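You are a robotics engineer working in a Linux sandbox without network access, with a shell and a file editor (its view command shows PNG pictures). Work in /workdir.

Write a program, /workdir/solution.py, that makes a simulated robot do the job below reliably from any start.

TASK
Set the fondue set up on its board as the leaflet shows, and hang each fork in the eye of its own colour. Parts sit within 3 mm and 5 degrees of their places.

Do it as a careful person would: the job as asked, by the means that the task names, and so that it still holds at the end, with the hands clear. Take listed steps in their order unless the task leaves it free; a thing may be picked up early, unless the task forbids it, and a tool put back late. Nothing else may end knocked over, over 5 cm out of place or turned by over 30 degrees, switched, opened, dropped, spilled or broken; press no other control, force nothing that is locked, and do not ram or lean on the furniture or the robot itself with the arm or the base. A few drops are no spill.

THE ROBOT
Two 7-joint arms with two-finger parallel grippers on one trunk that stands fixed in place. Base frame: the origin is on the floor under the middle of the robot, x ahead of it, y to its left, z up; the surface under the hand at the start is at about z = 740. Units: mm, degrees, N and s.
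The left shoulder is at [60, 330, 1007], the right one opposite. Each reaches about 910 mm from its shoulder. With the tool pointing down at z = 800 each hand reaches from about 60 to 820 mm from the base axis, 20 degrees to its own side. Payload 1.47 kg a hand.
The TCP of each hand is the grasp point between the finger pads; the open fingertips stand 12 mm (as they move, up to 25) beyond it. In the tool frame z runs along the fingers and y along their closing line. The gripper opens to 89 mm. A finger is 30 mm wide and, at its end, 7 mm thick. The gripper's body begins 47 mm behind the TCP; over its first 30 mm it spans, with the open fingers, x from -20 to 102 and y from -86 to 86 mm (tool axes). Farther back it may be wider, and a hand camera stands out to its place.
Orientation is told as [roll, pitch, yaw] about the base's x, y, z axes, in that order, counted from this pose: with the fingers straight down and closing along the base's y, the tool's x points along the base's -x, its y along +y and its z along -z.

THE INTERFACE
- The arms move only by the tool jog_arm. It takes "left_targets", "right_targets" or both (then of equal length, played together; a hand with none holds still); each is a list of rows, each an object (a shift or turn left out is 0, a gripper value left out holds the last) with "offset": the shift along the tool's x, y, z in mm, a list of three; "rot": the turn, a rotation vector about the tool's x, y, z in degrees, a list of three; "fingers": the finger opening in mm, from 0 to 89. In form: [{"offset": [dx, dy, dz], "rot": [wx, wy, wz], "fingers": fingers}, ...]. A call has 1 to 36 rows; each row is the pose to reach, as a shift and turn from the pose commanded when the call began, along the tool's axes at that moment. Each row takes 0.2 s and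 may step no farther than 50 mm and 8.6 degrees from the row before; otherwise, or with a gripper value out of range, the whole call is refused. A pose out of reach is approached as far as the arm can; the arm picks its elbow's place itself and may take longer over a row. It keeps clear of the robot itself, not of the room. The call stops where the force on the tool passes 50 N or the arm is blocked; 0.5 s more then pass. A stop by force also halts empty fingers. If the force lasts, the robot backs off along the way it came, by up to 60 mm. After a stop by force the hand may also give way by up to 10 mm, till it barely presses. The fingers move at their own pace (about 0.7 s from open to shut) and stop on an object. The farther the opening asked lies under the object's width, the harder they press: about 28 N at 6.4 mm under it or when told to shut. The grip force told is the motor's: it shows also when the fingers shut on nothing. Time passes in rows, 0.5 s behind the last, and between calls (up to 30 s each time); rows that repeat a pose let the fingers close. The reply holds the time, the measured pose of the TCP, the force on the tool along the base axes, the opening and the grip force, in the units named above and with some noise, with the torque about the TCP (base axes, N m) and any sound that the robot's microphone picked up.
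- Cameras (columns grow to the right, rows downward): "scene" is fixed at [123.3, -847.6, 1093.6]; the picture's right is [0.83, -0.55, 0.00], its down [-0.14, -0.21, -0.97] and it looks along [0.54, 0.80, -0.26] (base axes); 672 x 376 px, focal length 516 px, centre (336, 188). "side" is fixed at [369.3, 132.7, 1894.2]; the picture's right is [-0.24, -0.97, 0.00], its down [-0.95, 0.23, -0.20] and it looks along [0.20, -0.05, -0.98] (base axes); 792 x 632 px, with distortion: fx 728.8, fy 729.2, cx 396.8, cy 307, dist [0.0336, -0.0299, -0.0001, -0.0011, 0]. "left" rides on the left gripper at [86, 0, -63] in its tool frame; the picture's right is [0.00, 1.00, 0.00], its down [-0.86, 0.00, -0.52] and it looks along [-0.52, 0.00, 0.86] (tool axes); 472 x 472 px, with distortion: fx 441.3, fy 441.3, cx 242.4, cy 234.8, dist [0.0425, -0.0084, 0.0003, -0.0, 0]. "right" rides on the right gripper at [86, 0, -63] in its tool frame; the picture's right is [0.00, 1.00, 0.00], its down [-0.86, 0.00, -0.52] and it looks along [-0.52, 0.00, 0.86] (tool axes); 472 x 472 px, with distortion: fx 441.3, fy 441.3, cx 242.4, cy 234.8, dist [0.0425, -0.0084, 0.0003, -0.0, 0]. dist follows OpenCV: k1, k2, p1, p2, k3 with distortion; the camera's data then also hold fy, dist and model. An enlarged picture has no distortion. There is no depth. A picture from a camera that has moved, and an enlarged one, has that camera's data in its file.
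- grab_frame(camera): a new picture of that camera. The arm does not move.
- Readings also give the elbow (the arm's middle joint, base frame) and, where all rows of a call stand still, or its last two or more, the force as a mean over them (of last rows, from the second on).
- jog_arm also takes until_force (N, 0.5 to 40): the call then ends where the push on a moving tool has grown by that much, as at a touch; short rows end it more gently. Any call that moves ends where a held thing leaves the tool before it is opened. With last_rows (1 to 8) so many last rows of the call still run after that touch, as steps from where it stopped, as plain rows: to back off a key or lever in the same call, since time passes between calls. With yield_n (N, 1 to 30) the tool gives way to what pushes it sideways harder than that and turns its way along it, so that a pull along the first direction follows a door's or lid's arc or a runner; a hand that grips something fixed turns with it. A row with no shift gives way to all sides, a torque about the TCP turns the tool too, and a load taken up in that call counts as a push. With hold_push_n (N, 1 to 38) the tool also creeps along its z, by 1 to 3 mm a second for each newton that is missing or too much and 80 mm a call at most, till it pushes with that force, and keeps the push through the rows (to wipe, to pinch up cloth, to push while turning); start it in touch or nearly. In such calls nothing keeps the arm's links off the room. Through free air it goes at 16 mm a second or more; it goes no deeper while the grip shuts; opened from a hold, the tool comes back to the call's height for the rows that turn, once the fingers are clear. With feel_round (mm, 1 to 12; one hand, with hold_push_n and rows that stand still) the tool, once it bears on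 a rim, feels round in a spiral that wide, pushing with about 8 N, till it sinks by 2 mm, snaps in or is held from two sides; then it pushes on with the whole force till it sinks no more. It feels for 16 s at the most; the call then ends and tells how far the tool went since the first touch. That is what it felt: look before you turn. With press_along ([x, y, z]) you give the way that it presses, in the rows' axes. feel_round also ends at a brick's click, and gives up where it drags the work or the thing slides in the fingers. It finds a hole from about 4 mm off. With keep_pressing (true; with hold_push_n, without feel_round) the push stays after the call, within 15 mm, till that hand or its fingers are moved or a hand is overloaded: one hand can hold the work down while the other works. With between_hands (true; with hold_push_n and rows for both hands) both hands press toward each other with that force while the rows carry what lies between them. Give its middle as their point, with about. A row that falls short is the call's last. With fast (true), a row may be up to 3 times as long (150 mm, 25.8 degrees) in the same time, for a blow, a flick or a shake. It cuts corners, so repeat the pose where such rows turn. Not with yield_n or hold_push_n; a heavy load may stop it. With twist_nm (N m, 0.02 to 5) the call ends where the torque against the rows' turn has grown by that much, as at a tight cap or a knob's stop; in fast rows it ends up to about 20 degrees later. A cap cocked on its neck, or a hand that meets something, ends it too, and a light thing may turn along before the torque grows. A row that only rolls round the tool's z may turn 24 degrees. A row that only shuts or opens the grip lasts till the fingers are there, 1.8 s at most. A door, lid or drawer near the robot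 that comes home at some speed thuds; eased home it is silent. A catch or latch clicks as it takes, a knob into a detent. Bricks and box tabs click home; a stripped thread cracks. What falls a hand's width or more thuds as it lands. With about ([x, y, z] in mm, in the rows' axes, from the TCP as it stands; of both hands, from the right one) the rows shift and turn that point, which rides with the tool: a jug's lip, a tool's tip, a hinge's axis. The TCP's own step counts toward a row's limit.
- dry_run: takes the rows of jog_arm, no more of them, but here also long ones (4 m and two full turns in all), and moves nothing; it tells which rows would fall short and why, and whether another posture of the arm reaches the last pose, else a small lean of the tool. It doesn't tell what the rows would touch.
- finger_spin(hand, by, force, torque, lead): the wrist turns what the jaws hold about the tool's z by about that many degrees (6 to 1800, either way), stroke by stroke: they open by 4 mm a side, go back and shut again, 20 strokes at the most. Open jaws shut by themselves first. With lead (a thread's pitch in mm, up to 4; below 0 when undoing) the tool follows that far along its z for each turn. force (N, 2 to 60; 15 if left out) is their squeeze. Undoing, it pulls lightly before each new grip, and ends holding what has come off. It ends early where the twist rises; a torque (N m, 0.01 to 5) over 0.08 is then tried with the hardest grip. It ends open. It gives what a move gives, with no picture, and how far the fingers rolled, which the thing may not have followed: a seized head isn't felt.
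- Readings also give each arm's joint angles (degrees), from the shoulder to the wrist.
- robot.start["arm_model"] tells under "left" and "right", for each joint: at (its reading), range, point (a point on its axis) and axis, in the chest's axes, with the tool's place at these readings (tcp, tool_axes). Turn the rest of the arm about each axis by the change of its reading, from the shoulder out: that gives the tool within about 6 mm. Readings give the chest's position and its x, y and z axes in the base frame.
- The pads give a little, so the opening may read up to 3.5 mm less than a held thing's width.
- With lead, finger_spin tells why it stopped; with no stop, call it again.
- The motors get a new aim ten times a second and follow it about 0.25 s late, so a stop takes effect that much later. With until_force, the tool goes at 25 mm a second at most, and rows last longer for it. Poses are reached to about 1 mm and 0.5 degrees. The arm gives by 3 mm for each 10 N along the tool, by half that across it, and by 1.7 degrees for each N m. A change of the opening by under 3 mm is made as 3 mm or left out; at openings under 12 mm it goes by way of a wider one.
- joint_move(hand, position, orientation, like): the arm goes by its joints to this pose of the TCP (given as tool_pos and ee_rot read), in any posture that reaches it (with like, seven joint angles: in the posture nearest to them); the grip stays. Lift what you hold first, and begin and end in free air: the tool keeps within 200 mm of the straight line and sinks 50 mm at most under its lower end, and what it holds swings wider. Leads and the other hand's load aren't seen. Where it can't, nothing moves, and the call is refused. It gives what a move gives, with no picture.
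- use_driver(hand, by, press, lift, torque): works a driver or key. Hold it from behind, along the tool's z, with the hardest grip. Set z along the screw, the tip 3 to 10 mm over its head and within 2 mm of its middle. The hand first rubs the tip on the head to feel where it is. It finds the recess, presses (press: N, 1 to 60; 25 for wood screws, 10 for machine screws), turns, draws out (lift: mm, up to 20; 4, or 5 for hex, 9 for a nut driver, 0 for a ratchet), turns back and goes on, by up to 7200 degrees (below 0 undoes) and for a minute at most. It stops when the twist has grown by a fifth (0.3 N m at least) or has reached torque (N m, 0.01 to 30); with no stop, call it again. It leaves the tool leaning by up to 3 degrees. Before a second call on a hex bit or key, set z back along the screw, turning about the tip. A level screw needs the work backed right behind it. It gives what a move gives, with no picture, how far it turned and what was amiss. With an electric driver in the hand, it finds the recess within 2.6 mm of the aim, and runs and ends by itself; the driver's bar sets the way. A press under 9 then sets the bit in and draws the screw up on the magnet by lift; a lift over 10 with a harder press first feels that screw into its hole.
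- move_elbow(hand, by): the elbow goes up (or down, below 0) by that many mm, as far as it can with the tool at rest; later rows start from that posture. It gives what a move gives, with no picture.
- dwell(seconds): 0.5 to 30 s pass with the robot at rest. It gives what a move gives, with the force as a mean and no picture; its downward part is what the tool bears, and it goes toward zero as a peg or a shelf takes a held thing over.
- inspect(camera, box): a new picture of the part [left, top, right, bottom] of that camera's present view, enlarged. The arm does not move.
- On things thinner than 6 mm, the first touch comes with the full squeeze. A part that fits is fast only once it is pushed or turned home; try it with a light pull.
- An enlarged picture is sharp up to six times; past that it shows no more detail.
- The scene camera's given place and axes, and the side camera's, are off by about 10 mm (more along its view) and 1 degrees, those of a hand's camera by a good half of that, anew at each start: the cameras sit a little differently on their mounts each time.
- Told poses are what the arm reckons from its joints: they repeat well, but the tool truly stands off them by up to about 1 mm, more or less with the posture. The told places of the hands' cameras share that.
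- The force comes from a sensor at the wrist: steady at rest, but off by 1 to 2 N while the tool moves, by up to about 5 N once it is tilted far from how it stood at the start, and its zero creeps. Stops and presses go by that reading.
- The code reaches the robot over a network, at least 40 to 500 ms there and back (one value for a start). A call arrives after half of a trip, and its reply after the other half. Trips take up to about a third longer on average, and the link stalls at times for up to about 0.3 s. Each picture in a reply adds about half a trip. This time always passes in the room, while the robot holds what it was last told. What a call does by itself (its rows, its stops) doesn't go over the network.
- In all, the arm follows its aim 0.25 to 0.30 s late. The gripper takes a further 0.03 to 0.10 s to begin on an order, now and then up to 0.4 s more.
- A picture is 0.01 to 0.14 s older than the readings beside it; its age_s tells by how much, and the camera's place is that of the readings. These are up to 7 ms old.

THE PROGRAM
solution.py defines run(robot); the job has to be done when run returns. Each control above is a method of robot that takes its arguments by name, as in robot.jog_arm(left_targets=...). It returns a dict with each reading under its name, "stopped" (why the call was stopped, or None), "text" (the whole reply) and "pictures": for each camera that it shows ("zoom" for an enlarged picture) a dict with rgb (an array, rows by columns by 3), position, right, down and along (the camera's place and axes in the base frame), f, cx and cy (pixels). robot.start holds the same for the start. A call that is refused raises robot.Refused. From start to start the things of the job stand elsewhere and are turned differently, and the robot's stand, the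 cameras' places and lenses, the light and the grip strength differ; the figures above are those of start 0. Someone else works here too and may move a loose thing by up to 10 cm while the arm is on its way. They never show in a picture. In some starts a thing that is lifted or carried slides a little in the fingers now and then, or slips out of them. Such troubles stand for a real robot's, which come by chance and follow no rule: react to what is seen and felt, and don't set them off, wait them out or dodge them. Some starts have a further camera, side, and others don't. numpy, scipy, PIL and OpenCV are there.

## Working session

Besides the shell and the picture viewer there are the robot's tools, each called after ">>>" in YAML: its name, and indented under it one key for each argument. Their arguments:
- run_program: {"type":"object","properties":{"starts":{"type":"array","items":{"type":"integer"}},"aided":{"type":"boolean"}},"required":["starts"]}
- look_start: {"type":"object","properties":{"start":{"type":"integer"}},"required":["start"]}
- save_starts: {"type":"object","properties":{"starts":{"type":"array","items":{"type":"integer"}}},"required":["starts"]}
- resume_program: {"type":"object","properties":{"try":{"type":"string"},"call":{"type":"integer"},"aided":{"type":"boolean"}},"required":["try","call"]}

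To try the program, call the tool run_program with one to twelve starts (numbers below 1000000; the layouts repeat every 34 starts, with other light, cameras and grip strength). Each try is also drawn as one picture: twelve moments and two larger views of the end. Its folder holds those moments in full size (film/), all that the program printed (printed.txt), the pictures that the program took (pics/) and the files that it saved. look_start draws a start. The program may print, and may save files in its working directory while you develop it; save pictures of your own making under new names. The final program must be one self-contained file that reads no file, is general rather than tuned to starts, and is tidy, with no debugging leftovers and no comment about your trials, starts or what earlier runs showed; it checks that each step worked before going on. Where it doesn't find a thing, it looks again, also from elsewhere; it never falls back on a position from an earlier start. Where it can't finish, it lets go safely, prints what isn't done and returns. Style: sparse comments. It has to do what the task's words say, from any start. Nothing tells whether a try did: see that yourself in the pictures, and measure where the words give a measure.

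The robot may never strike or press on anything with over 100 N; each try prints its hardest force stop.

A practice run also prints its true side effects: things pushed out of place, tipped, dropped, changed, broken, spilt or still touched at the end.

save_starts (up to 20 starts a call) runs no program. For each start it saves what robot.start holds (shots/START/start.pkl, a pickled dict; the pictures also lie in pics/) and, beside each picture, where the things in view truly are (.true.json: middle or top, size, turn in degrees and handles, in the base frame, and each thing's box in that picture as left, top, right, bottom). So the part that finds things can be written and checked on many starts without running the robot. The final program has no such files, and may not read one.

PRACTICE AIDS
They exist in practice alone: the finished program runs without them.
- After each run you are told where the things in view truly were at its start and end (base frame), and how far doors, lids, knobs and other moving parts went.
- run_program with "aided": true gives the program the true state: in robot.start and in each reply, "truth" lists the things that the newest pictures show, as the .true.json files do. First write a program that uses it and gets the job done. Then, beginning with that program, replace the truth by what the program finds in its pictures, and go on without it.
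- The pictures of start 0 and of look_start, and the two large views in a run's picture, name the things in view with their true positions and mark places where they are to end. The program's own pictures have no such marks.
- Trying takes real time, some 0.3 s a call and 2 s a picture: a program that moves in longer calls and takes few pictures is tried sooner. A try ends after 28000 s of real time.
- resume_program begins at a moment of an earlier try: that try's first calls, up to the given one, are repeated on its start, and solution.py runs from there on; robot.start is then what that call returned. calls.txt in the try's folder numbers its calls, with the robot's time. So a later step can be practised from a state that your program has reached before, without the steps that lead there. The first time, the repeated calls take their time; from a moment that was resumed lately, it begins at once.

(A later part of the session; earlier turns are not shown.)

```bash
cd /workdir && cat src/c_vision.py src/d_shapes.py
```

```text
# ---------------------------------------------------------------- vision

CAMERA = shift(86, 0, -63) @ turn("y", -31.11) @ turn("z", 90)


def ramp(values, zero, one):
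    return np.clip((values - zero) / (one - zero), 0, 1)


def sample(image, pixels, mode=cv2.INTER_LINEAR):
    flat = np.float32(pixels).reshape(-1, 2)
    padded = np.resize(flat, (-(-len(flat) // 512) * 512 or 512, 2)).reshape(-1, 512, 2)
    values = cv2.remap(image, padded, None, mode, borderMode=cv2.BORDER_REPLICATE)
    return values.reshape(-1, *image.shape[2:])[:len(flat)].reshape(*pixels.shape[:-1], *image.shape[2:])


def circle(radius, z, count, x=0.0, y=0.0):
    angles = 2 * np.pi * (np.arange(count) + 0.5) / count
    return np.c_[x + radius * np.cos(angles), y + radius * np.sin(angles), np.full(count, z)]


def segment(a, b, count):
    return np.array(a) + np.subtract(b, a) * ((np.arange(count) + 0.5) / count)[:, None]


@dataclass
class Shape:
    """What a thing looks like, in its own frame."""

    rims: list = field(default_factory=list)  # (radius, z, x, y) of circles about z
    lines: list = field(default_factory=list)  # (from, to)
    tubes: list = field(default_factory=list)  # (inner, outer, low, high, x, y) of solids that hide things
    walls: list = field(default_factory=list)  # (radius, low, high, x, y) of round walls seen in profile
    paint: list = field(default_factory=list)  # (colour, points); the first patch is centred, and leads a search
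    reach: float = 0.0  # how far out the features lie that show its turn; 0 if it is round
    period: float = 360.0

    def hides(self, points, eye):
        hidden = np.zeros(len(points), bool)
        rays = eye - points
        rise = np.where(np.abs(rays[:, 2]) < 1e-6, 1e-6, rays[:, 2])
        for inner, outer, low, high, *middle in self.tubes:
            ends = np.clip((np.array([[low + 0.3], [high - 0.3]]) - points[:, 2]) / rise, 0, 1)
            near, far = ends.min(0), ends.max(0)
            start, step = points[:, :2] - (middle or (0, 0)), rays[:, :2]
            closest = np.clip(-(start * step).sum(1) / ((step ** 2).sum(1) + 1e-9), near, far)
            radii = [length(start + step * share[:, None]) for share in (closest, near, far)]
            hidden |= (far > near) & (radii[0] < outer - 0.15) & (np.maximum(radii[1], radii[2]) > inner + 0.15)
        return hidden

    def outline(self, eye, spacing):
        """Points on the edges that are seen from the eye, and the edges' directions there."""
        lines, points, tangents = list(self.lines), [], []
        for radius, z, *middle in self.rims:
            count = int(np.clip(2 * np.pi * radius / spacing, 12, 120))
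            points.append(circle(radius, z, count, *middle))
            tangents.append(np.cross((0, 0, 1), circle(1, 0, count)))
        for radius, low, high, *middle in self.walls:
            towards = eye[:2] - (middle or (0, 0))
            if length(towards) > radius * 1.2:
                for side in (1, -1):
                    angle = np.arctan2(towards[1], towards[0]) + side * np.arccos(radius / length(towards))
                    x, y = np.add(middle or (0, 0), (radius * np.cos(angle), radius * np.sin(angle)))
                    lines.append(((x, y, low), (x, y, high)))
        for a, b in lines:
            way = np.subtract(b, a)
            seen = length(np.cross(way, unit(eye - a)))
            points.append(segment(a, b, int(np.clip(seen / spacing, 1, 30))))
            tangents.append(np.tile(unit(way), (len(points[-1]), 1)))
        points, tangents = np.vstack(points), np.vstack(tangents)
        visible = ~self.hides(points, eye)
        return points[visible], tangents[visible]


class View:
    """One picture of a hand's camera."""

    def __init__(self, picture, hand):
        axes = Rotation.from_matrix(np.transpose([picture[key] for key in ("right", "down", "along")]))
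        self.hand, self.gap = hand, hand.gap
        self.tool = frame(hand.pose[:3, 3], axes.as_matrix() @ CAMERA[:3, :3].T)
        self.focus, self.centre = picture["f"], np.float32([picture["cx"], picture["cy"]]) - 0.5
        self.distortion = picture.get("dist", (0, 0))[:2]
        self.rgb = np.float32(picture["rgb"]) / 255
        self.size = np.float32(self.rgb.shape[1::-1])
        self.lab = cv2.GaussianBlur(cv2.cvtColor(self.rgb, cv2.COLOR_RGB2Lab), (0, 0), 0.8)
        self.maps = {}

    @property
    def camera(self):
        return self.tool @ CAMERA @ self.hand.mount

    def pixels(self, points):
        """Pixels of points in the camera's frame."""
        flat = points[..., :2] / np.maximum(points[..., 2:], 1)
        square = np.minimum(flat[..., :1] ** 2 + flat[..., 1:] ** 2, 1)
        return flat * (self.focus * (1 + square * (self.distortion[0] + self.distortion[1] * square))) + self.centre

    def project(self, points):
        return self.pixels(apply(inverse(self.camera), points))

    def ground(self, pixels, z):
        rays = np.c_[(pixels - self.centre) / self.focus, np.ones(len(pixels))] @ self.camera[:3, :3].T
        return self.camera[:3, 3] + rays * (z - self.camera[2, 3]) / np.minimum(rays[:, 2:], -0.4)

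    def grain(self, pose):
        """Millimetres to a pixel at this pose."""
        return length(pose[:3, 3] - self.camera[:3, 3]) / self.focus

    @cached_property
    def finger_depth(self):
        mount = CAMERA @ self.hand.mount
        grid = np.stack(np.meshgrid(*[np.arange(0, n, 2.0) for n in self.size]), -1)
        rays = np.dstack([(grid - self.centre) / self.focus, np.ones(grid.shape[:2])]) @ mount[:3, :3].T
        tip, half, depth = fingertip(self.gap), self.gap / 2, np.full(grid.shape[:2], 1e4, np.float32)
        for side, (thick, end) in itertools.product((1, -1), ((9, tip + 1), (15, tip - 12), (30, tip - 36))):
            corners = np.array([(-16, side * (half - 0.3), -50), (16.5, side * (half + thick), end)])
            hits = (corners[:, None, None] - mount[:3, 3]) / (rays + 1e-9)
            enter, leave = hits.min(0).max(-1), hits.max(0).min(-1)
            depth = np.where((enter < leave) & (enter < depth), np.float32(enter), depth)
        return cv2.erode(depth, np.ones((3, 3)))

    def shows(self, points, pixels):
        inside = (np.minimum(pixels, self.size - 1 - pixels).min(-1) > 3) & (points[..., 2] > 20)
        return inside & (points[..., 2] < sample(self.finger_depth, pixels / 2, cv2.INTER_NEAREST) + 1)

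    @cached_property
    def colours(self):
        rgb = cv2.GaussianBlur(self.rgb, (0, 0), 1) * self.hand.balance
        hue, purity, value = cv2.split(cv2.cvtColor(rgb, cv2.COLOR_RGB2HSV))
        value = value / np.percentile(value[:len(value) * 3 // 5], 60)

        def tint(middle, width, least):
            near = ramp(np.abs(wrap(hue - middle)), 1.4 * width, 0.8 * width)
            return near * ramp(purity, least - 0.12, least + 0.05) * ramp(value, 0.15, 0.3)

        maps = {"red": tint(0, 13, 0.5), "yellow": tint(47, 10, 0.58), "green": tint(118, 24, 0.42),
                "blue": tint(216, 24, 0.3), "purple": tint(290, 35, 0.28), "wood": tint(28, 20, 0.33),
                "white": ramp(purity, 0.32, 0.2) * ramp(value, 0.95, 1.15), "dark": ramp(value, 0.62, 0.42),
                "table": tint(100, 34, 0.16) * ramp(purity, 0.55, 0.42)}
        maps["white"] *= 1 - maps["table"]
        maps.update({f"not {name}": 1 - values for name, values in maps.items()})
        return {name: np.float32(values) for name, values in maps.items()}

    def edge_field(self, blur):
        """Edge directions as doubled angles, weighed by contrast."""
        if blur not in self.maps:
            if blur:
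                self.maps[blur] = cv2.GaussianBlur(self.edge_field(0), (0, 0), blur) * float(np.hypot(1, blur / 1.8))
            else:
                gx, gy = (cv2.Sobel(self.lab, -1, i, 1 - i, scale=1 / 8) for i in (1, 0))
                power = (gx * gx + gy * gy).sum(-1, keepdims=True) + 2.0 ** 2
                self.maps[0] = np.dstack([(gx * gx - gy * gy).sum(-1), 2 * (gx * gy).sum(-1)]) / power
        return self.maps[blur]

    def outline(self, shape, pose, others=(), spacing=4.0):
        """The shape's edge points that this picture shows, in the shape's frame."""
        eye = self.camera[None, :3, 3]
        points, tangents = shape.outline(apply(inverse(pose), eye)[0], spacing * self.grain(pose))
        seen = apply(inverse(self.camera) @ pose, points)
        keep = self.shows(seen, self.pixels(seen))
        for other, place in others:
            keep &= ~other.hides(apply(inverse(place) @ pose, points), apply(inverse(place), eye)[0])
        return points[keep], tangents[keep], keep.mean()

    def normals(self, relative, points, tangents):
        seen = apply(relative, points)
        pixels = self.pixels(seen)
        along = unit(self.pixels(seen + 0.2 * tangents @ np.swapaxes(relative[..., :3, :3], -1, -2)) - pixels)
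        return seen, pixels, along[..., ::-1] * np.float32((-1, 1))

    def edge_score(self, poses, points, tangents, step=0.0):
        """For each pose: how well the points lie on edges of their own direction, within about the step."""
        if not len(points):
            return np.zeros(len(poses))
        seen, pixels, normal = self.normals(np.float32(inverse(self.camera) @ poses), points, tangents)
        values = sample(self.edge_field(round(0.5 * step / self.grain(poses[len(poses) // 2]))), pixels)
        x, y = normal[..., 0], normal[..., 1]
        shown = self.shows(seen, pixels)
        agree = np.minimum(values[..., 0] * (x * x - y * y) + values[..., 1] * 2 * x * y, 1)
        return (agree * shown).sum(-1) / np.maximum(shown.sum(-1), 0.7 * len(points))

    def paint_scores(self, poses, paint):
        """For each pose and patch of paint: how many of its points have the colour, and how many are shown."""
        relative, hits, counts = np.float32(inverse(self.camera) @ poses), [], []
        for colour, points in paint:
            seen = np.float32(apply(relative, points))
            pixels = self.pixels(seen)
            shown = self.shows(seen, pixels)
            hits.append((sample(self.colours[colour], pixels) * shown).mean(-1))
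            counts.append(shown.mean(-1))
        return np.array(hits), np.array(counts)

    def edge_points(self, relative, points, tangents, window):
        """Where the nearest strong edges cross the points' normals: pixels, normals and weights."""
        _, pixels, normal = self.normals(relative, points, tangents)
        steps = np.arange(-window - 1, window + 1.01, 0.5)
        profiles = sample(self.lab, pixels[:, None] + normal[:, None] * steps[:, None], cv2.INTER_CUBIC)
        slope, steps = length(profiles[:, 2:] - profiles[:, :-2]), steps[2:-2]
        before, here, after = slope[:, :-2], slope[:, 1:-1], slope[:, 2:]
        merit = np.sqrt(here) * ((here >= after) & (here > before)) * np.exp(-(steps / window) ** 2 * 1.5)
        pick = np.arange(len(points)), merit.argmax(1)
        bend = np.minimum(before[pick] - 2 * here[pick] + after[pick], -1e-6)
        moves = steps[pick[1]] + np.clip(0.25 * (before[pick] - after[pick]) / bend, -0.5, 0.5)
        return pixels + normal * moves[:, None], normal, (merit[pick] > 0) * ramp(here[pick], 1, 6)


def paint_score(views, poses, shape):
    hits, counts = np.sum([view.paint_scores(poses, shape.paint) for view in views], 0)
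    return (hits / np.maximum(counts, 0.6)).mean(0)


def adjust(views, shape, arrange, spread, others=(), windows=(4, 2.5, 1.5)):
    """Fits numbers to the edges. arrange(numbers) gives the shape's pose and a correction of the camera."""
    numbers, spread = np.zeros(len(spread)), np.maximum(spread, 1e-4)
    for window in windows:
        pose, correction = arrange(numbers)
        matches = []
        for view in views:
            points, tangents, _ = view.outline(shape, pose, others)
            if len(points):
                relative = inverse(view.camera @ correction) @ pose
                matches.append((view, points, *view.edge_points(relative, points, tangents, window)))
        if not matches:
            break

        def misses(trial):
            pose, correction = arrange(trial)
            return np.concatenate([((view.pixels(apply(inverse(view.camera @ correction) @ pose, points)) - goal)
                                    * normal).sum(1) for view, points, goal, normal, _ in matches])

        weights = np.concatenate([match[-1] for match in matches])
        for _ in range(4):
            miss = misses(numbers)
            slopes = np.transpose([misses(numbers + 0.01 * axis) - miss for axis in np.eye(len(spread))]) / 0.01
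            trust = 0.2 * weights / (1 + (miss / (0.3 * window)) ** 2)
            normal_matrix = slopes.T @ (slopes * trust[:, None]) + np.diag(spread ** -2.0)
            numbers = numbers - np.linalg.solve(normal_matrix, slopes.T @ (trust * miss) + numbers / spread ** 2)
    return numbers


@dataclass
class Sighting:
    pose: np.ndarray
    edges: float
    paint: float
    share: float

    @property
    def quality(self):
        return (self.edges + self.paint) / 2 * min(1, 0.4 + self.share)


def swings(pivot, pose, sixes):
    """The pose moved by each of the sixes, in the pivot's frame."""
    moves = np.tile(np.eye(4), (len(sixes), 1, 1))
    moves[:, :3, :3], moves[:, :3, 3] = Rotation.from_rotvec(sixes[:, 3:], degrees=True).as_matrix(), sixes[:, :3]
    return pivot @ moves @ inverse(pivot) @ pose


def judge(view, shape, pose, others=()):
    points, tangents, share = view.outline(shape, pose, others)
    edges = view.edge_score(pose[None], points, tangents)[0]
    return Sighting(pose, edges, paint_score([view], pose[None], shape)[0] if shape.paint else edges, share)


def track(view, shape, pose, span, spread, pivot=None, others=(), lever=None):
    """The best pose within the span of the given one, fitted as freely as the spread allows."""
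    pivot = shift(*pose[:3, 3]) if pivot is None else pivot
    span = np.array(span, float)
    scale = np.r_[1, 1, 1, np.full(3, np.radians(1) * (lever or shape.reach or 1))]
    step = max(1.2 * view.grain(pose), (np.prod((2 * span * scale)[span > 0]) / 2500) ** (1 / max(1, (span > 0).sum())))
    while span.any():
        points, tangents, _ = view.outline(shape, pose, others)
        thin = max(1, len(points) // 90)
        counts = np.ceil(span * scale / step).astype(int)
        sixes = np.array(list(itertools.product(*[np.linspace(-s, s, 2 * n + 1) for s, n in zip(span, counts)])))
        poses = swings(pivot, pose, sixes)
        scores = view.edge_score(poses, points[::thin], tangents[::thin], step)
        if shape.paint:
            scores = scores + 0.5 * paint_score([view], poses, shape)
        pose = poses[(scores - 0.03 * length(sixes / np.maximum(span, 1e-6))).argmax()]
        span, step = (span > 0) * 1.5 * step / scale * (step > 2.5 * view.grain(pose)), step / 3
    numbers = adjust([view], shape, lambda six: (swings(pivot, pose, six[None])[0], np.eye(4)), spread, others)
    return judge(view, shape, swings(pivot, pose, numbers[None])[0], others)


def level(shape, distance, angle, rise=0.0):
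    return np.array([distance, distance, rise, 0, 0, angle if shape.reach else 0])


def search(view, shape, rest, count=3, others=()):
    """Sightings of the shape anywhere in the picture; rest is how it would lie at x = y = 0."""
    height = apply(rest, shape.paint[0][1])[:, 2].mean()
    corners = view.ground(np.array([(0, 0), (0, 1), (1, 0), (1, 1)]) * view.size, height)[:, :2]
    low, high = corners.min(0), corners.max(0)
    step = max(2.0, np.sqrt(np.prod(high - low)) / 170)
    grid = np.stack(np.meshgrid(*[np.arange(a, b, step) for a, b in zip(low, high)]), -1).reshape(-1, 2)
    poses = np.tile(rest, (len(grid), 1, 1))
    poses[:, :2, 3] += grid
    poses = poses[view.paint_scores(poses, shape.paint[:1])[0][0] > 0.3]
    if not len(poses):
        return []
    if shape.reach:
        turns = np.array([turn("z", yaw) @ rest for yaw in np.arange(0, shape.period, 12)])
        poses = np.repeat(poses[:, None], len(turns), 1)
        poses[..., :3, :3] = turns[:, :3, :3]
        poses = poses.reshape(-1, 4, 4)
    scores = np.concatenate([paint_score([view], poses[i:i + 8000], shape) for i in range(0, len(poses), 8000)])
    best = np.argsort(-scores)[:4000]
    points, tangents = shape.outline(apply(inverse(rest), [(0, 0, TABLE + 2000)])[0], 3.0)
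    thin = max(1, len(points) // 60)
    poses = poses[best]
    scores = scores[best] + 0.7 * view.edge_score(poses, points[::thin], tangents[::thin], step)
    sightings = []
    while len(sightings) < count and scores.max() > 0.5:
        pose = poses[scores.argmax()]
        sightings.append(track(view, shape, pose, level(shape, 6, 8), level(shape, 5, 5), others=others))
        alike = np.abs(poses[:, :3, :3] - pose[:3, :3]).max((1, 2)) < 0.7
        scores[(length(poses[:, :2, 3] - pose[:2, 3]) < 18) & alike] = 0
    return sightings


def white_balance(view):
    """Gains that give the table, which fills most of the view, its usual green."""
    middle = np.median(view.rgb[:280].reshape(-1, 3), 0)
    return np.float32(np.clip(np.array([0.86, 1, 0.72]) * middle[1] / middle, 0.8, 1.25))


def calibrate(views, shape, poses, guess):
    """The correction of the camera's mount and the shape's pose that agree with all views; also the misfit."""
    spread = np.array([5, 5, 5, 0.7, 0.7, 0.7, 20, 20, 3])
    points = [view.outline(shape, pose, spacing=12)[0] for view, pose in zip(views, poses)]
    goals = [view.project(apply(pose, own)) for view, pose, own in zip(views, poses, points)]

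    def arrange(numbers):
        return guess @ standing(numbers[6], numbers[7], 0, numbers[8]), nudge(numbers[:6])

    def misses(numbers):
        pose, correction = arrange(numbers)
        return np.concatenate([view.pixels(apply(inverse(view.camera @ correction) @ pose, own)) - goal
                               for view, own, goal in zip(views, points, goals)]).ravel()

    rough = least_squares(lambda x: np.r_[0.1 * misses(x), x / spread], np.zeros(9), diff_step=1e-3).x
    fine = adjust(views, shape, lambda x: arrange(rough + x), spread, windows=(4, 3, 2, 1.5, 1.5))
    return (*arrange(rough + fine), np.sqrt(np.mean(misses(rough) ** 2)))


# ---------------------------------------------------------------- the set

def spot(angle, radius, x=0.0):
    return x + radius * np.cos(np.radians(angle)), radius * np.sin(np.radians(angle))


def discs(z, *radii, count=8, at=(0, 0)):
    return np.vstack([circle(radius, z, count, *at) for radius in radii])


def polygon(corners):
    return list(zip(corners, np.roll(corners, 1, 0)))


# The board's frame lies on the table under the fork tree; x points away from the stove, y to the back.
STOVE_X = -162.0
SOCKETS = [spot(angle, 62, STOVE_X) for angle in (90, 210, 330)]
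EYES = {colour: spot(60 * i, 36) for i, colour in enumerate(("red", "yellow", "green", "blue", "white", "purple"))}
EYE_TOP = 145.0
LUGS = [spot(angle, 62) for angle in (90, 210, 330)]

BOARD = Shape(
    rims=[(34.3, 25, STOVE_X, 0), (30, 26, STOVE_X, 0)]
    + [(radius, 38, *at) for at in SOCKETS for radius in (11, 7.3)]
    + [(radius, EYE_TOP, *at) for at in EYES.values() for radius in (11.1, 5.2)],
    lines=polygon([(55, 85, 19), (55, -85, 19), (-255, -85, 19), (-255, 85, 19)]),
    tubes=[(0, 11, 20, 38, *at) for at in SOCKETS] + [(0, 11, 131, EYE_TOP, *at) for at in EYES.values()]
    + [(0, 26, 133, 143), (0, 6, 20, 133)],
    paint=[("dark", discs(EYE_TOP, 6, count=5))]
    + [(colour, discs(EYE_TOP, 8, count=5, at=at)) for colour, at in EYES.items()],
    reach=60)
BOWL = Shape(
    rims=[(29, 25.5), (25.7, 26), (29, 1)], tubes=[(25, 29, 0, 26), (0, 29, 0, 3)], walls=[(29, 1, 25)],
    paint=[("not table", discs(24, 6, 24)), ("wood", discs(24, 8, 20)), ("table", discs(8, 38, count=12))])
TIN = Shape(
    rims=[(23.5, 31.7), (20.5, 32), (23.5, 0.5)], tubes=[(0, 23.5, 0, 32)], walls=[(23.5, 1, 31)],
    paint=[("not table", discs(31, 6, 18)), ("blue", discs(28, 4, 12)), ("table", discs(10, 34, count=12))])
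COVER = Shape(
    rims=[(28.2, 14), (13.7, 14), (29, 0.5)], tubes=[(13, 29, 0, 14)], walls=[(29, 1, 13)],
    paint=[("not table", discs(14, 17, 26)), ("wood", discs(14, 16.5, 26)), ("not wood", discs(7, 4)),
           ("table", discs(5, 37, count=12))])
SNUFFER = Shape(
    rims=[(19, 8), (6.3, 24)], tubes=[(0, 19, 5, 8), (0, 8, 8, 23)], walls=[(8, 9, 22)],
    paint=[("dark", discs(20, 2, 6)), ("not table", discs(8, 14)), ("table", discs(3, 27, count=12))])
LEG = Shape(
    rims=[(2.7, 80), (6, 69.5)], tubes=[(0, 6, 0, 69.5), (0, 4, 70, 78)], walls=[(6, 24, 69), (4, 70, 78)],
    paint=[("dark", discs(45, 4.5)), ("not dark", discs(80, 1, count=4)), ("not dark", discs(45, 13, count=12)),
           ("wood", discs(25, 15, count=12))])
RING = Shape(
    rims=[(54, 8), (43.5, 8)] + [(radius, 8, *at) for at in LUGS for radius in (11.5, 4.9)],
    tubes=[(43.6, 53.9, 0, 8.7)] + [(5, 11.4, 0, 8.7, *at) for at in LUGS],
    paint=[("dark", discs(8, 48, count=16)), ("dark", np.vstack([discs(8, 8, count=5, at=at) for at in LUGS])),
           ("not dark", discs(6, 30, 64, count=12))],
    reach=62, period=120)
POT = Shape(
    rims=[(66, 68), (62, 69)], tubes=[(62, 65, 50, 68)],
    lines=[((70, side * 10, 58), (124, side * 11.5, 58)) for side in (1, -1)],
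    paint=[("red", discs(68, 64.5, count=16)), ("red", segment((75, 0, 62), (120, 0, 62), 6)),
           ("not red", discs(60, 45, count=12))],
    reach=100)
GUARD = Shape(
    rims=[(68, 11.5), (39.5, 26), (36, 26)], tubes=[(36, 39.5, 10, 26)],
    paint=[("not table", discs(12, 46, 62)), ("table", discs(2, 78, count=12))])


def fork_shape(colour):
    """Origin in the middle of the handle, z towards the handle's end, the tines side by side along y."""
    def octagon(width, z):
        return circle(width / 2 / np.cos(np.pi / 8), z, 8)

    head = [(0, y, z) for y, z in ((3.3, -129), (3, -150))]
    return Shape(
        lines=polygon(octagon(11, 35)) + polygon(octagon(13, 34)) + polygon(octagon(13, -34))
        + list(zip(octagon(13, 34), octagon(13, -34))) + [head, np.multiply(head, (1, -1, 1))],
        tubes=[(0, 6.6, -34, 34.3)], walls=[(1.8, -124, -35)],
        paint=[(colour, segment((0, 0, -7), (0, 0, 7), 3)), (colour, segment((0, 0, -34), (0, 0, 34), 6)),
               (f"not {colour}", np.vstack([segment((0, y, -36), (0, y, 36), 4) for y in (14, -14)]))],
        reach=70)


LEAFLET_LEAN = np.tan(np.radians(30))
LEAFLET = Shape(paint=[
    ("table", segment((-14, -200, 0), (-14, 200, 0), 16)),
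    ("white", segment((5, -205, 7), (5, 205, 7), 16)),
    ("white", np.vstack([segment((0, y, 0), (100 * LEAFLET_LEAN, y, 100), 5) for y in (204, -204)])),
    ("table", np.vstack([segment((-10, y, 0), (30, y, 0), 4) for y in (235, -235)]))])
```

```bash
cd /workdir && cat dev/hook.py dev/x6.py dev/vt.py dev/v2.py dev/lg.py
```

```text
# ---- dev logging
import pickle as _pk, time as _time, zlib as _zl
class _Log:
    def __init__(s, r): s.r=r; s.start=r.start; s.Refused=r.Refused; s.log=[]; s.last=dict(r.start); s.truth=r.start.get('truth'); s.tag=''; s.n=0
    def __getattr__(s, n):
        def f(**k):
            s.n+=1
            o=getattr(s.r,n)(**k)
            s.last.update({a:b for a,b in o.items() if a not in('pictures','truth')})
            if o.get('truth') is not None: s.truth=o['truth']
            for c,p in (o.get('pictures') or {}).items():
                s.log.append(dict(tag=s.tag,call=s.n,hand=k.get('camera'),pic={a:b for a,b in p.items() if a!='rgb'},read={a:b for a,b in s.last.items() if a not in('pictures','truth','text','arm_model')},truth=o.get('truth'),extra=dict(EXTRA)))
            if o.get('stopped') and 'changed by as much' not in o['stopped']: print('   [stopped]',s.n,o['stopped'][:200])
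            t=o.get('text') or ''
            if 'sound' in t or 'hear' in t: print('   [sound]',s.n,[l for l in t.split('\n') if 'sound' in l or 'hear' in l])
            return o
        return f
    def dump(s): _pk.dump(s.log,open('log.pkl','wb'))
EXTRA={}
np.set_printoptions(precision=2,suppress=True,linewidth=190)
STOVE=shift(-62); TREE=shift(100)
EYES=dict(red=0,yellow=60,green=120,blue=180,white=240,purple=300)
def pinch(bearing,tilt,low,top,width):
    t=np.radians(tilt); back=np.clip(0.4*(top-low)/np.tan(max(t,.01)),7,15*np.cos(t))
    return turn('z',bearing)@shift(-back,0,low)@pointing(0,tilt)@shift(15,0,-fingertip(width))
def round_grips(low,top,width,tilts):
    return [(0.35*t,pinch(b,t,low,top,width)) for b in range(-180,180,15) for t in tilts]
def ring_grips():
    return [(0.3*t,turn('z',lug+a)@shift(46.1)@pinch(b,t,0.8,7,15)) for lug in (90,210,330) for a in (45,60,75) for b in (90,-90) for t in (0,12,24)]
POTROLL=10
def pot_grips():
    return [(0.3*t+0.03*abs(a-180),turn('z',a)@shift(63.5,0,68)@turn('y',POTROLL)@pinch(b,t,-24-t/5,0,6)) for a in range(45,316,15) for b in (90,-90) for t in (0,15,30)]
K=dict(
 bowl=dict(n='burner bowl',r=29,h=26,w=58,o=74,z=20,eng=6,g=round_grips(9,25,58,(0,12,24,36))),
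 tin=dict(n='fuel tin',r=23.5,h=32,w=47,o=62,z=24,eng=23,g=round_grips(24.5,31.5,47,(0,10,20,30))),
 cover=dict(n='burner cover',r=29,h=14,w=58,o=74,z=46,eng=10,g=round_grips(2.5,13,58,(0,12,24,33))),
 snuffer=dict(n='burner snuffer',r=19,h=24,w=16,o=32,z=54,eng=6,g=round_grips(10,23,16,(0,12,24,36,46))),
 leg=dict(n='stove leg',r=6,h=80,w=12,o=28,z=20,eng=18,g=round_grips(38,70,12,(0,15,30,45,57))),
 ring=dict(n='stove ring',r=74,h=8,w=15,o=32,z=90,eng=10,g=ring_grips()),
 pot=dict(n='fondue pot',r=66,h=69,w=5,o=26,z=90,eng=10,g=pot_grips()),
 guard=dict(n='splash guard',r=68,h=26,w=79,o=89,z=149,eng=10,g=round_grips(13.5,25,79,(0,10,20,30))))
def tpose(t):
    c=np.array(t['centre']); z=t['foot_top_z'][0]; n=t['name']
    if n=='stove ring': return standing(c[0],c[1],z,t['yaw'])@shift(0,-9.7)
    if n=='fondue pot': return standing(c[0],c[1],z,t['yaw']-90)@shift(-30)
    if 'fork' in n: return standing(*c,t['yaw']+90)
    if 'board' in n: return standing(c[0],c[1],z,t['yaw'])
    return standing(c[0],c[1],z,0)
class Sim:
    def __init__(s,truth):
        s.B=tpose([t for t in truth if t['name']=='fondue board'][0]); s.P={}; s.done=set(); s.n={}
        for k,v in K.items():
            for i,t in enumerate([t for t in truth if t['name']==v['n']]): s.P[k+(str(i) if k=='leg' else '')]=tpose(t); s.n[k+(str(i) if k=='leg' else '')]=v['n']
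        for c in EYES:
            for t in truth:
                if t['name']==c+' fondue fork': s.P[c]=tpose(t)
            s.n[c]=c+' fondue fork'
        if 'purple' not in s.P and 'red' in s.P and 'green' in s.P: s.P['purple']=between(s.P['red'],s.P['green'],[.5])[0]
        s.rack=between(s.P['yellow'],s.P['green'],[.5])[0]
    def obst(s,but=None):
        B=s.B; o=[prism(B,TABLE+12,half=(155,85)),prism(B@TREE,TABLE+145,47),prism(shift(B[0,3]+200,B[1,3]+40),TABLE+260,half=(85,220),lean=.55)]
        o+=[prism(B@STOVE@turn('z',a)@shift(62),TABLE+38,11) for a in (90,210,330)]
        for n,T in s.P.items():
            if n==but: continue
            if n in EYES: o.append(prism(T,TABLE+215,7) if n in s.done else prism(T,T[2,3]+7,7,(86,0))); continue
            k=K[n.rstrip('012')]; o.append(prism(T,T[2,3]+k['h']-(12 if n in s.done and 'leg' not in n else 0),k['r']))
            if n=='pot': o.append(prism(T@shift(95),T[2,3]+69,12,(22,0)))
        return o
    def seat(s,n):
        k=K[n.rstrip('012')]; S=s.B@STOVE@shift(z=k['z'])
        if 'leg' in n:
            S=sorted([S@turn('z',a)@shift(62) for a in (90,210,330)],key=lambda T:-T[0,3]-.5*T[1,3])[int(n[-1])]
        return S@turn('z',-90) if n=='pot' else S
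    def plan(s,hands,n):
        k=K[n.rstrip('012')]; T=s.P[n]; S=s.seat(n); ob=s.obst(n)
        line=between(T,S,np.linspace(0,1,25))[:,:3,3]*[1,1,0]+[0,0,TABLE]; top=max([o[6] for o in ob if room_gaps(line,k['r']+(60 if n=='pot' else 0),[o]).min()<20 and o[7]==0]+[TABLE+30])
        zc=max(top+30,T[2,3]+60); zh=max(zc,S[2,3]+100); opts=[]; d=wrap(yaw_of(S)-yaw_of(T))
        for h in hands:
            nat=h.bearing(S)-h.bearing(T)
            spins=[(0,x) for x in (d,d-360*np.sign(d))] if n=='pot' else [(0,wrap(d,120)+x) for x in (-120,0,120)] if n=='ring' else [(0,nat+x) for x in (-60,-30,0,30,60)]
            for c,g in k['g']:
                G=T@g; rel=abs(wrap(yaw_of(G)-h.bearing(G)))
                if rel>100 and lean_of(G)<165: continue
                for c2,sp in spins:
                    E=standing(*S[:3,3],yaw_of(T)+sp); M=standing(*(T[:2,3]+S[:2,3])/2,zh,yaw_of(T)+sp/2)
                    opts.append((c+c2+.04*rel+.03*abs(sp-nat),h,(g,sp,zc,zh),[at_height(G,max(TABLE+200,G[2,3]+100)),G,shift(z=zc-T[2,3])@G,M@g,at_height(E,zh)@g,E@g]))
        return choose(opts,[5,1,6,6,5],k['o'],ob)
    def forkgrip(s,th=30): return shift(-87,0,-10.8)@pointing(180,-th)@shift(-15,0,-fingertip(13))
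    def eye(s,c): return s.B@TREE@turn('z',EYES[c])@shift(36,0,145)
    def hung(s,c,az): return standing(*s.eye(c)[:3,3],az)@shift(z=-22.5)@turn('z',180)@turn('y',90)
    def forkkeys(s,c,az,g):
        P=s.hung(c,az)@g; return [turn_back(shift(z=150)@P,az,120),shift(z=122)@P,P,P@shift(z=-50),shift(z=90)@P@shift(z=-50)]
    def planfork(s,hands,c):
        ob=s.obst(c); opts=[]
        for h in hands:
            for th in (30,26):
                g=s.forkgrip(th); G=s.P[c]@g; opts.append((30-th+(5 if h.side>0 else 0),h,g,[shift(z=190)@G,G]))
        p=choose(opts,[9],22,ob)
        if p is None: return None,None
        h=p.hand; g=p.choice
        return p,choose([(0.1*abs(az-h.bearing(s.eye(c))),h,az,s.forkkeys(c,az,g)) for az in range(-105,106,15)],[3,5,2,2],22,ob)
def turn_back(T,az,d): return shift(-d*np.cos(np.radians(az)),-d*np.sin(np.radians(az)))@T
ORDER=['bowl','tin','cover','snuffer','leg0','leg1','leg2','ring','pot','guard']
def run(robot):
    import sys; sys.stdout=open('out.txt','w',buffering=1)
    robot=_Log(robot); rd=dict(robot.start); L,R=Hand(robot,rd,'left'),Hand(robot,rd,'right'); L.other,R.other=R,L
    s=Sim(robot.truth); parked=set()
    def park(h):
        if h in parked: return
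        T=shift(330,h.side*560,1080)@pointing(h.side*20,10); h.travel(choose([(0,h,0,[T,T])],[1],89,s.obst()).posture,s.obst()); parked.add(h)
    def pic(h,tag,box=None,**ex):
        robot.tag=tag; EXTRA.clear(); EXTRA.update(ex,gap=h.gap)
        r=robot.grab_frame(camera=h.name) if box is None else robot.inspect(camera=h.name,box=box); return r['truth']
    def seen(tr,n,near):
        c=[t for t in tr if t['name']==s.n[n]]
        return min(c,key=lambda t:length(np.array(t['centre'])-near[:3,3])) if c else None
    def show(t): return None if t is None else (t['centre'],t['yaw'],t['tilt'],t['foot_top_z'])
    def part(n):
        k=K[n.rstrip('012')]
        for attempt in range(3):
            p=s.plan((L,R),n); h=p.hand; g,sp,zc,zh=p.choice; park(h.other); parked.discard(h)
            print(n,h.name,'az %.0f tilt %.0f spin %.0f marg %.0f'%(yaw_of(s.P[n]@g),180-lean_of(g),sp,p.margin))
            h.travel(p.posture,s.obst()); h.fingers(k['o']); G=s.P[n]@g; h.move(shift(z=75)@G)
            t=seen(pic(h,'look '+n,part=s.P[n]),n,s.P[n])
            if t is not None and offset(tpose(t),s.P[n])>3: print('  MOVED',show(t)); s.P[n]=tpose(t); h.move(shift(z=120)@h.aim); continue
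            break
        h.move(G@shift(z=-30)); f=h.feel(G,5,4)
        h.fingers(0); held=inverse(h.pose)@s.P[n]; f0=h.force
        if n not in('ring','pot'): held[1,3]=0
        h.move(shift(z=zc-s.P[n][2,3])@G,pace=25); t=seen(pic(h,'lift '+n,held=held),n,h.pose@held)
        print('  touch',f,'gap',h.gap,'F',f0,h.force,'exp',(h.pose@held)[:3,3].round(1),show(t))
        T=s.P[n]; S=s.seat(n); E=standing(*S[:3,3],yaw_of(T)+sp); M=standing(*(T[:2,3]+S[:2,3])/2,zh,yaw_of(T)+sp/2)
        h.move(M@g,at_height(E,zh)@g,pace=25); t=seen(pic(h,'hover '+n,held=held,seat=S),n,h.pose@held)
        print('  hover exp',(h.pose@held)[:3,3].round(1),show(t))
        if t is not None and offset(tpose(t),h.pose@held)>1.6: held=inverse(h.pose)@shift(*(tpose(t)-h.pose@held)[:3,3])@h.pose@held; print('  SLID')
        P=E@inverse(held); h.move(shift(z=k['eng']+14)@P,pace=25)
        f=h.feel(shift(z=-4)@P,8,1.5); print('  down',f,((h.pose@held)[:3,3]-S[:3,3]).round(1),h.force)
        h.fingers(k['w']+10); h.move(h.aim@shift(z=-35),shift(z=75)@h.aim); s.P[n]=S; s.done.add(n)
        t=seen(pic(h,'after '+n,seat=S),n,S); print('  seat',S[:3,3].round(1),show(t))
        h.move(at_height(h.aim,max(h.aim[2,3],TABLE+220)))
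    def fork(c):
        p,q=s.planfork((L,R),c); h=p.hand; g=p.choice; az=q.choice; park(h.other); parked.discard(h)
        print(c,h.name,'az',az,round(p.margin),round(q.margin))
        h.travel(p.posture,s.obst()); h.fingers(22); G=s.P[c]@g; h.move(shift(z=55)@G); t=seen(pic(h,'look '+c,part=s.P[c]),c,s.P[c])
        if t is not None and offset(tpose(t),s.P[c])>3: print('  MOVED',show(t)); s.P[c]=tpose(t); h.move(shift(z=150)@h.aim); return
        h.move(shift(z=22)@G); f=h.feel(G,5,3); h.fingers(0); held=inverse(h.pose)@s.P[c]; held=inverse(g)+0; 
        print('  touch',f,(h.pose[:3,3]-G[:3,3]).round(1),h.gap)
        h.move(shift(z=190)@G,pace=25)
        load=np.c_[apply(held,[(x,0,0) for x in (-40,0,30,60,90)]),np.full(5,10)]
        h.travel(q.posture,s.obst(c),load); keys=s.forkkeys(c,az,g); t=seen(pic(h,'sight '+c,held=held),c,h.pose@held); pic(h,'sightz '+c,[176,300,316,472],held=held)
        print('  exp',(h.pose@held)[:3,3].round(1),show(t))
        h.move(keys[1],pace=25); pic(h,'hover '+c,[176,300,316,472],held=held)
        f=h.feel(shift(z=85)@keys[2],3,1.5); print('  in',f,(h.pose[:3,3]-keys[2][:3,3]).round(1))
        if f: 
            pic(h,'stuck '+c,[176,300,316,472],held=held); raise Setback('stuck')
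        h.feel(shift(z=8)@keys[2],4,5); f=h.feel(shift(z=-5)@keys[2],4,1.5); print('  down',f,(h.pose[:3,3]-keys[2][:3,3]).round(1))
        h.fingers(22); h.move(keys[3],keys[4]); s.P[c]=s.eye(c); s.done.add(c); t=seen(pic(h,'after '+c),c,s.eye(c)); print('  eye',s.eye(c)[:3,3].round(1),show(t))
    def go(h,T,ob):
        p=choose([(0,h,0,[T,T])],[1],89,ob)
        if p is None: print('none',h.name,T[:3,3]); return False
        h.travel(p.posture,ob); h.move(T); return True
    def cam(x,y,z,az,t):
        Q=pointing(az,t); return shift(*(np.array([x,y,z])-Q[:3,:3]@[86,0,-63]))@Q
    def tries(f,n):
        for i in range(3):
            try: f(n); 
            except (Setback,AttributeError) as e:
                h=[h for h in (L,R) if h not in parked]; print('  SETBACK',n,repr(e),[(x.pose[:3,3],x.gap) for x in h])
                if not h or isinstance(e,AttributeError): return
                h=h[0]; pic(h,'lost '+n); h.fingers(89); h.move(at_height(h.aim,max(h.aim[2,3],1000))); c=h.pose[:3,3]
                go(h,cam(c[0],c[1],1150,0,35),s.obst()); t=seen(pic(h,'lost2 '+n),n,shift(*c)); print('  now',show(t))
                if t is None or (t['tilt']>3 and n not in EYES): del s.P[n]; return
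                s.P[n]=tpose(t)
            if n in s.done: return
    try:
        room=[prism(shift(650,0),TABLE+170,half=(500,900))]; B=s.B
        for h in (L,R): go(h,cam(470,h.side*450,1180,0,33),room)
        for h in (L,R):
            for x,y,t in ((470,450,33),(600,430,48),(600,150,48),(450,160,33)):
                go(h,cam(x,h.side*y,1180,0,t),room); pic(h,'survey')
            for az,t,d,aim in ((65,33,300,15),(-65,33,300,15),(0,58,290,25),(10,10,320,0)):
                Q=pointing(az-h.side*25,t); c=apply(B,[(aim,0,70)])[0]-Q[:3,:3]@[-.5167,0,.8562]*d
                if go(h,shift(*(c-Q[:3,:3]@[86,0,-63]))@Q,s.obst()): pic(h,'board')
            park(h)
        for n in ORDER: tries(part,n)
        u=s.eye('red')[:2,3]-R.shoulder[:2]
        for c in sorted(EYES,key=lambda c:-s.eye(c)[:2,3]@u): tries(fork,c)
    finally: robot.dump()
import sys,time; sys.path[:0]=['/workdir/dev']
from lg import *
exec(''.join(open('/workdir/src/'+f).read() for f in ('a_base.py','b_arm.py','c_vision.py','d_shapes.py')))
np.set_printoptions(precision=2,suppress=True,linewidth=190)
class FH:
    def __init__(s,n): s.name=n; s.mount=np.eye(4); s.balance=np.ones(3,np.float32)
def views(run):
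    L=load(run); H={n:FH(n) for n in('left','right')}; V=[]
    for l in L:
        h=H[l['hand']]; r=l['read']; h.gap=r[h.name+'_finger_gap']; h.pose=frame(r[h.name+'_tool_pos'])
        v=View(l['pic'],h); v.tag=l['tag']; v.l=l; V.append(v)
    return V,H
FORK={c:fork_shape(c) for c in EYES}
SH={'fondue board':BOARD,'burner bowl':BOWL,'fuel tin':TIN,'burner cover':COVER,'burner snuffer':SNUFFER,'stove leg':LEG,'stove ring':RING,'fondue pot':POT,'splash guard':GUARD,**{c+' fondue fork':FORK[c] for c in EYES}}
NM=dict(bowl='burner bowl',tin='fuel tin',cover='burner cover',snuffer='burner snuffer',leg='stove leg',ring='stove ring',pot='fondue pot',guard='splash guard',**{c:c+' fondue fork' for c in EYES})
LIE=turn('y',-90); OLDFORK=shift(-57.5)@LIE
def tpose(t):
    c=np.array(t['centre']); z=t['foot_top_z'][0]; n=t['name']
    if n=='stove ring': return standing(c[0],c[1],c[2]-4,t['yaw'])@shift(0,-9.7)
    if n=='fondue pot': return standing(c[0],c[1],z,t['yaw']-90)@shift(-30)
    if 'fork' in n: return standing(*c,t['yaw']+90)@OLDFORK
    if 'board' in n: return standing(c[0],c[1],z,t['yaw'])@shift(100)
    return standing(c[0],c[1],z,0)
def draw(v,shape,pose,sc=1,im=None,col=(255,0,255),others=(),gamma=1):
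    if im is None: im=cv2.resize((v.rgb[...,::-1]**gamma*255).astype(np.uint8),None,fx=sc,fy=sc,interpolation=cv2.INTER_CUBIC)
    P=v.outline(shape,pose,others,6)[0]
    for u in (v.project(apply(pose,P))+.5)*sc-.5:
        cv2.circle(im,(int(u[0]*16),int(u[1]*16)),10,col,-1,cv2.LINE_AA,4)
    return im
RUNS=['runs/011_start%d'%i for i in (2,3,4,6,8,22)]+['runs/009_start30']
def tr(v,name): return [tpose(t) for t in v.l['truth'] if t['name']==name]
def calib(V,H,verbose=False):
    for n,h in H.items():
        S=[v for v in V if v.hand is h and v.tag=='survey']; h.balance=white_balance(S[0])
        B=[v for v in V if v.hand is h and v.tag=='board']+[S[2],S[3]]; T=tr(B[0],'fondue board')[0]
        B=[v for v in B if tr(v,'fondue board') and offset(tr(v,'fondue board')[0],T)<2]
        ss=[track(v,BOARD,T,level(BOARD,14,3),level(BOARD,10,3,4)) for v in B]
        keep=[i for i,s in enumerate(ss) if s.share>.3 and s.edges>.35]
        if not keep: continue
        flat=ss[keep[0]].pose
        poses=[ss[i].pose for i in keep]
        pose,corr,mis=calibrate([B[i] for i in keep],BOARD,poses,at_height(flat,TABLE)); h.mount=corr
        if verbose: print(n,len(keep),'mount',as_six(corr),'mis %.2f'%mis,'err',as_six(inverse(T@shift(-100))@pose@shift(-100))[[0,1,5]],[(round(float(s.edges),2),round(float(s.share),2)) for s in ss],np.array([judge(B[i],BOARD,pose).edges for i in keep]))
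from vt import *
for r in RUNS:
    V,H=views(r); print(r); t=time.time(); calib(V,H,True); print('%.1fs'%(time.time()-t))
import pickle,sys,cv2,numpy as np,glob,os
def rundir(r):
    return r if os.path.isdir(str(r)) else glob.glob('/workdir/runs/%03d_*'%int(r))[0]
def load(r):
    d=rundir(r); L=pickle.load(open(d+'/log.pkl','rb')); fs=sorted([f for f in glob.glob(d+'/pics/*.png') if not os.path.basename(f).startswith('000')],key=lambda f:int(os.path.basename(f).split('_')[0]))
    for l,f in zip(L,fs[len(fs)-len(L):]): l['pic']['rgb']=cv2.imread(f)[...,::-1].copy(); l['file']=f
    return L
def mont(ims,nc,fn='/workdir/dev/m.png'):
    h=max(i.shape[0] for i in ims);w=max(i.shape[1] for i in ims)
    ims=[np.pad(i,((0,h-i.shape[0]),(0,w-i.shape[1]),(0,0))) for i in ims]
    while len(ims)%nc: ims.append(ims[0]*0)
    cv2.imwrite(fn,np.vstack([np.hstack(ims[i:i+nc]) for i in range(0,len(ims),nc)]))
if __name__=='__main__':
    L=load(sys.argv[1]); a=sys.argv[2]
    ids=[i for i,l in enumerate(L) if any(t in l['tag'] for t in a[1:].split(','))] if a[0]==':' else eval(a)
    nc=int(sys.argv[3]); sc=float(sys.argv[4]) if len(sys.argv)>4 else 1; ims=[]
    for i in ids:
        im=L[i]['pic']['rgb'][...,::-1].copy()
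        if len(sys.argv)>5: im=(255*(im/255.)**float(sys.argv[5])).astype(np.uint8)
        im=cv2.resize(im,None,fx=sc,fy=sc,interpolation=cv2.INTER_AREA if sc<1 else cv2.INTER_CUBIC)
        cv2.putText(im,'%d %s'%(i,L[i]['tag']),(5,15),0,0.5,(255,0,255),1); ims.append(im)
    mont(ims,nc); print(len(L))
```

```bash
cd /workdir && python dev/lg.py runs/011_start4 ":survey" 4 1 && cp dev/m.png dev/m1.png && python dev/lg.py runs/011_start4 ":look" 6 0.7
```

```text
85
85
```

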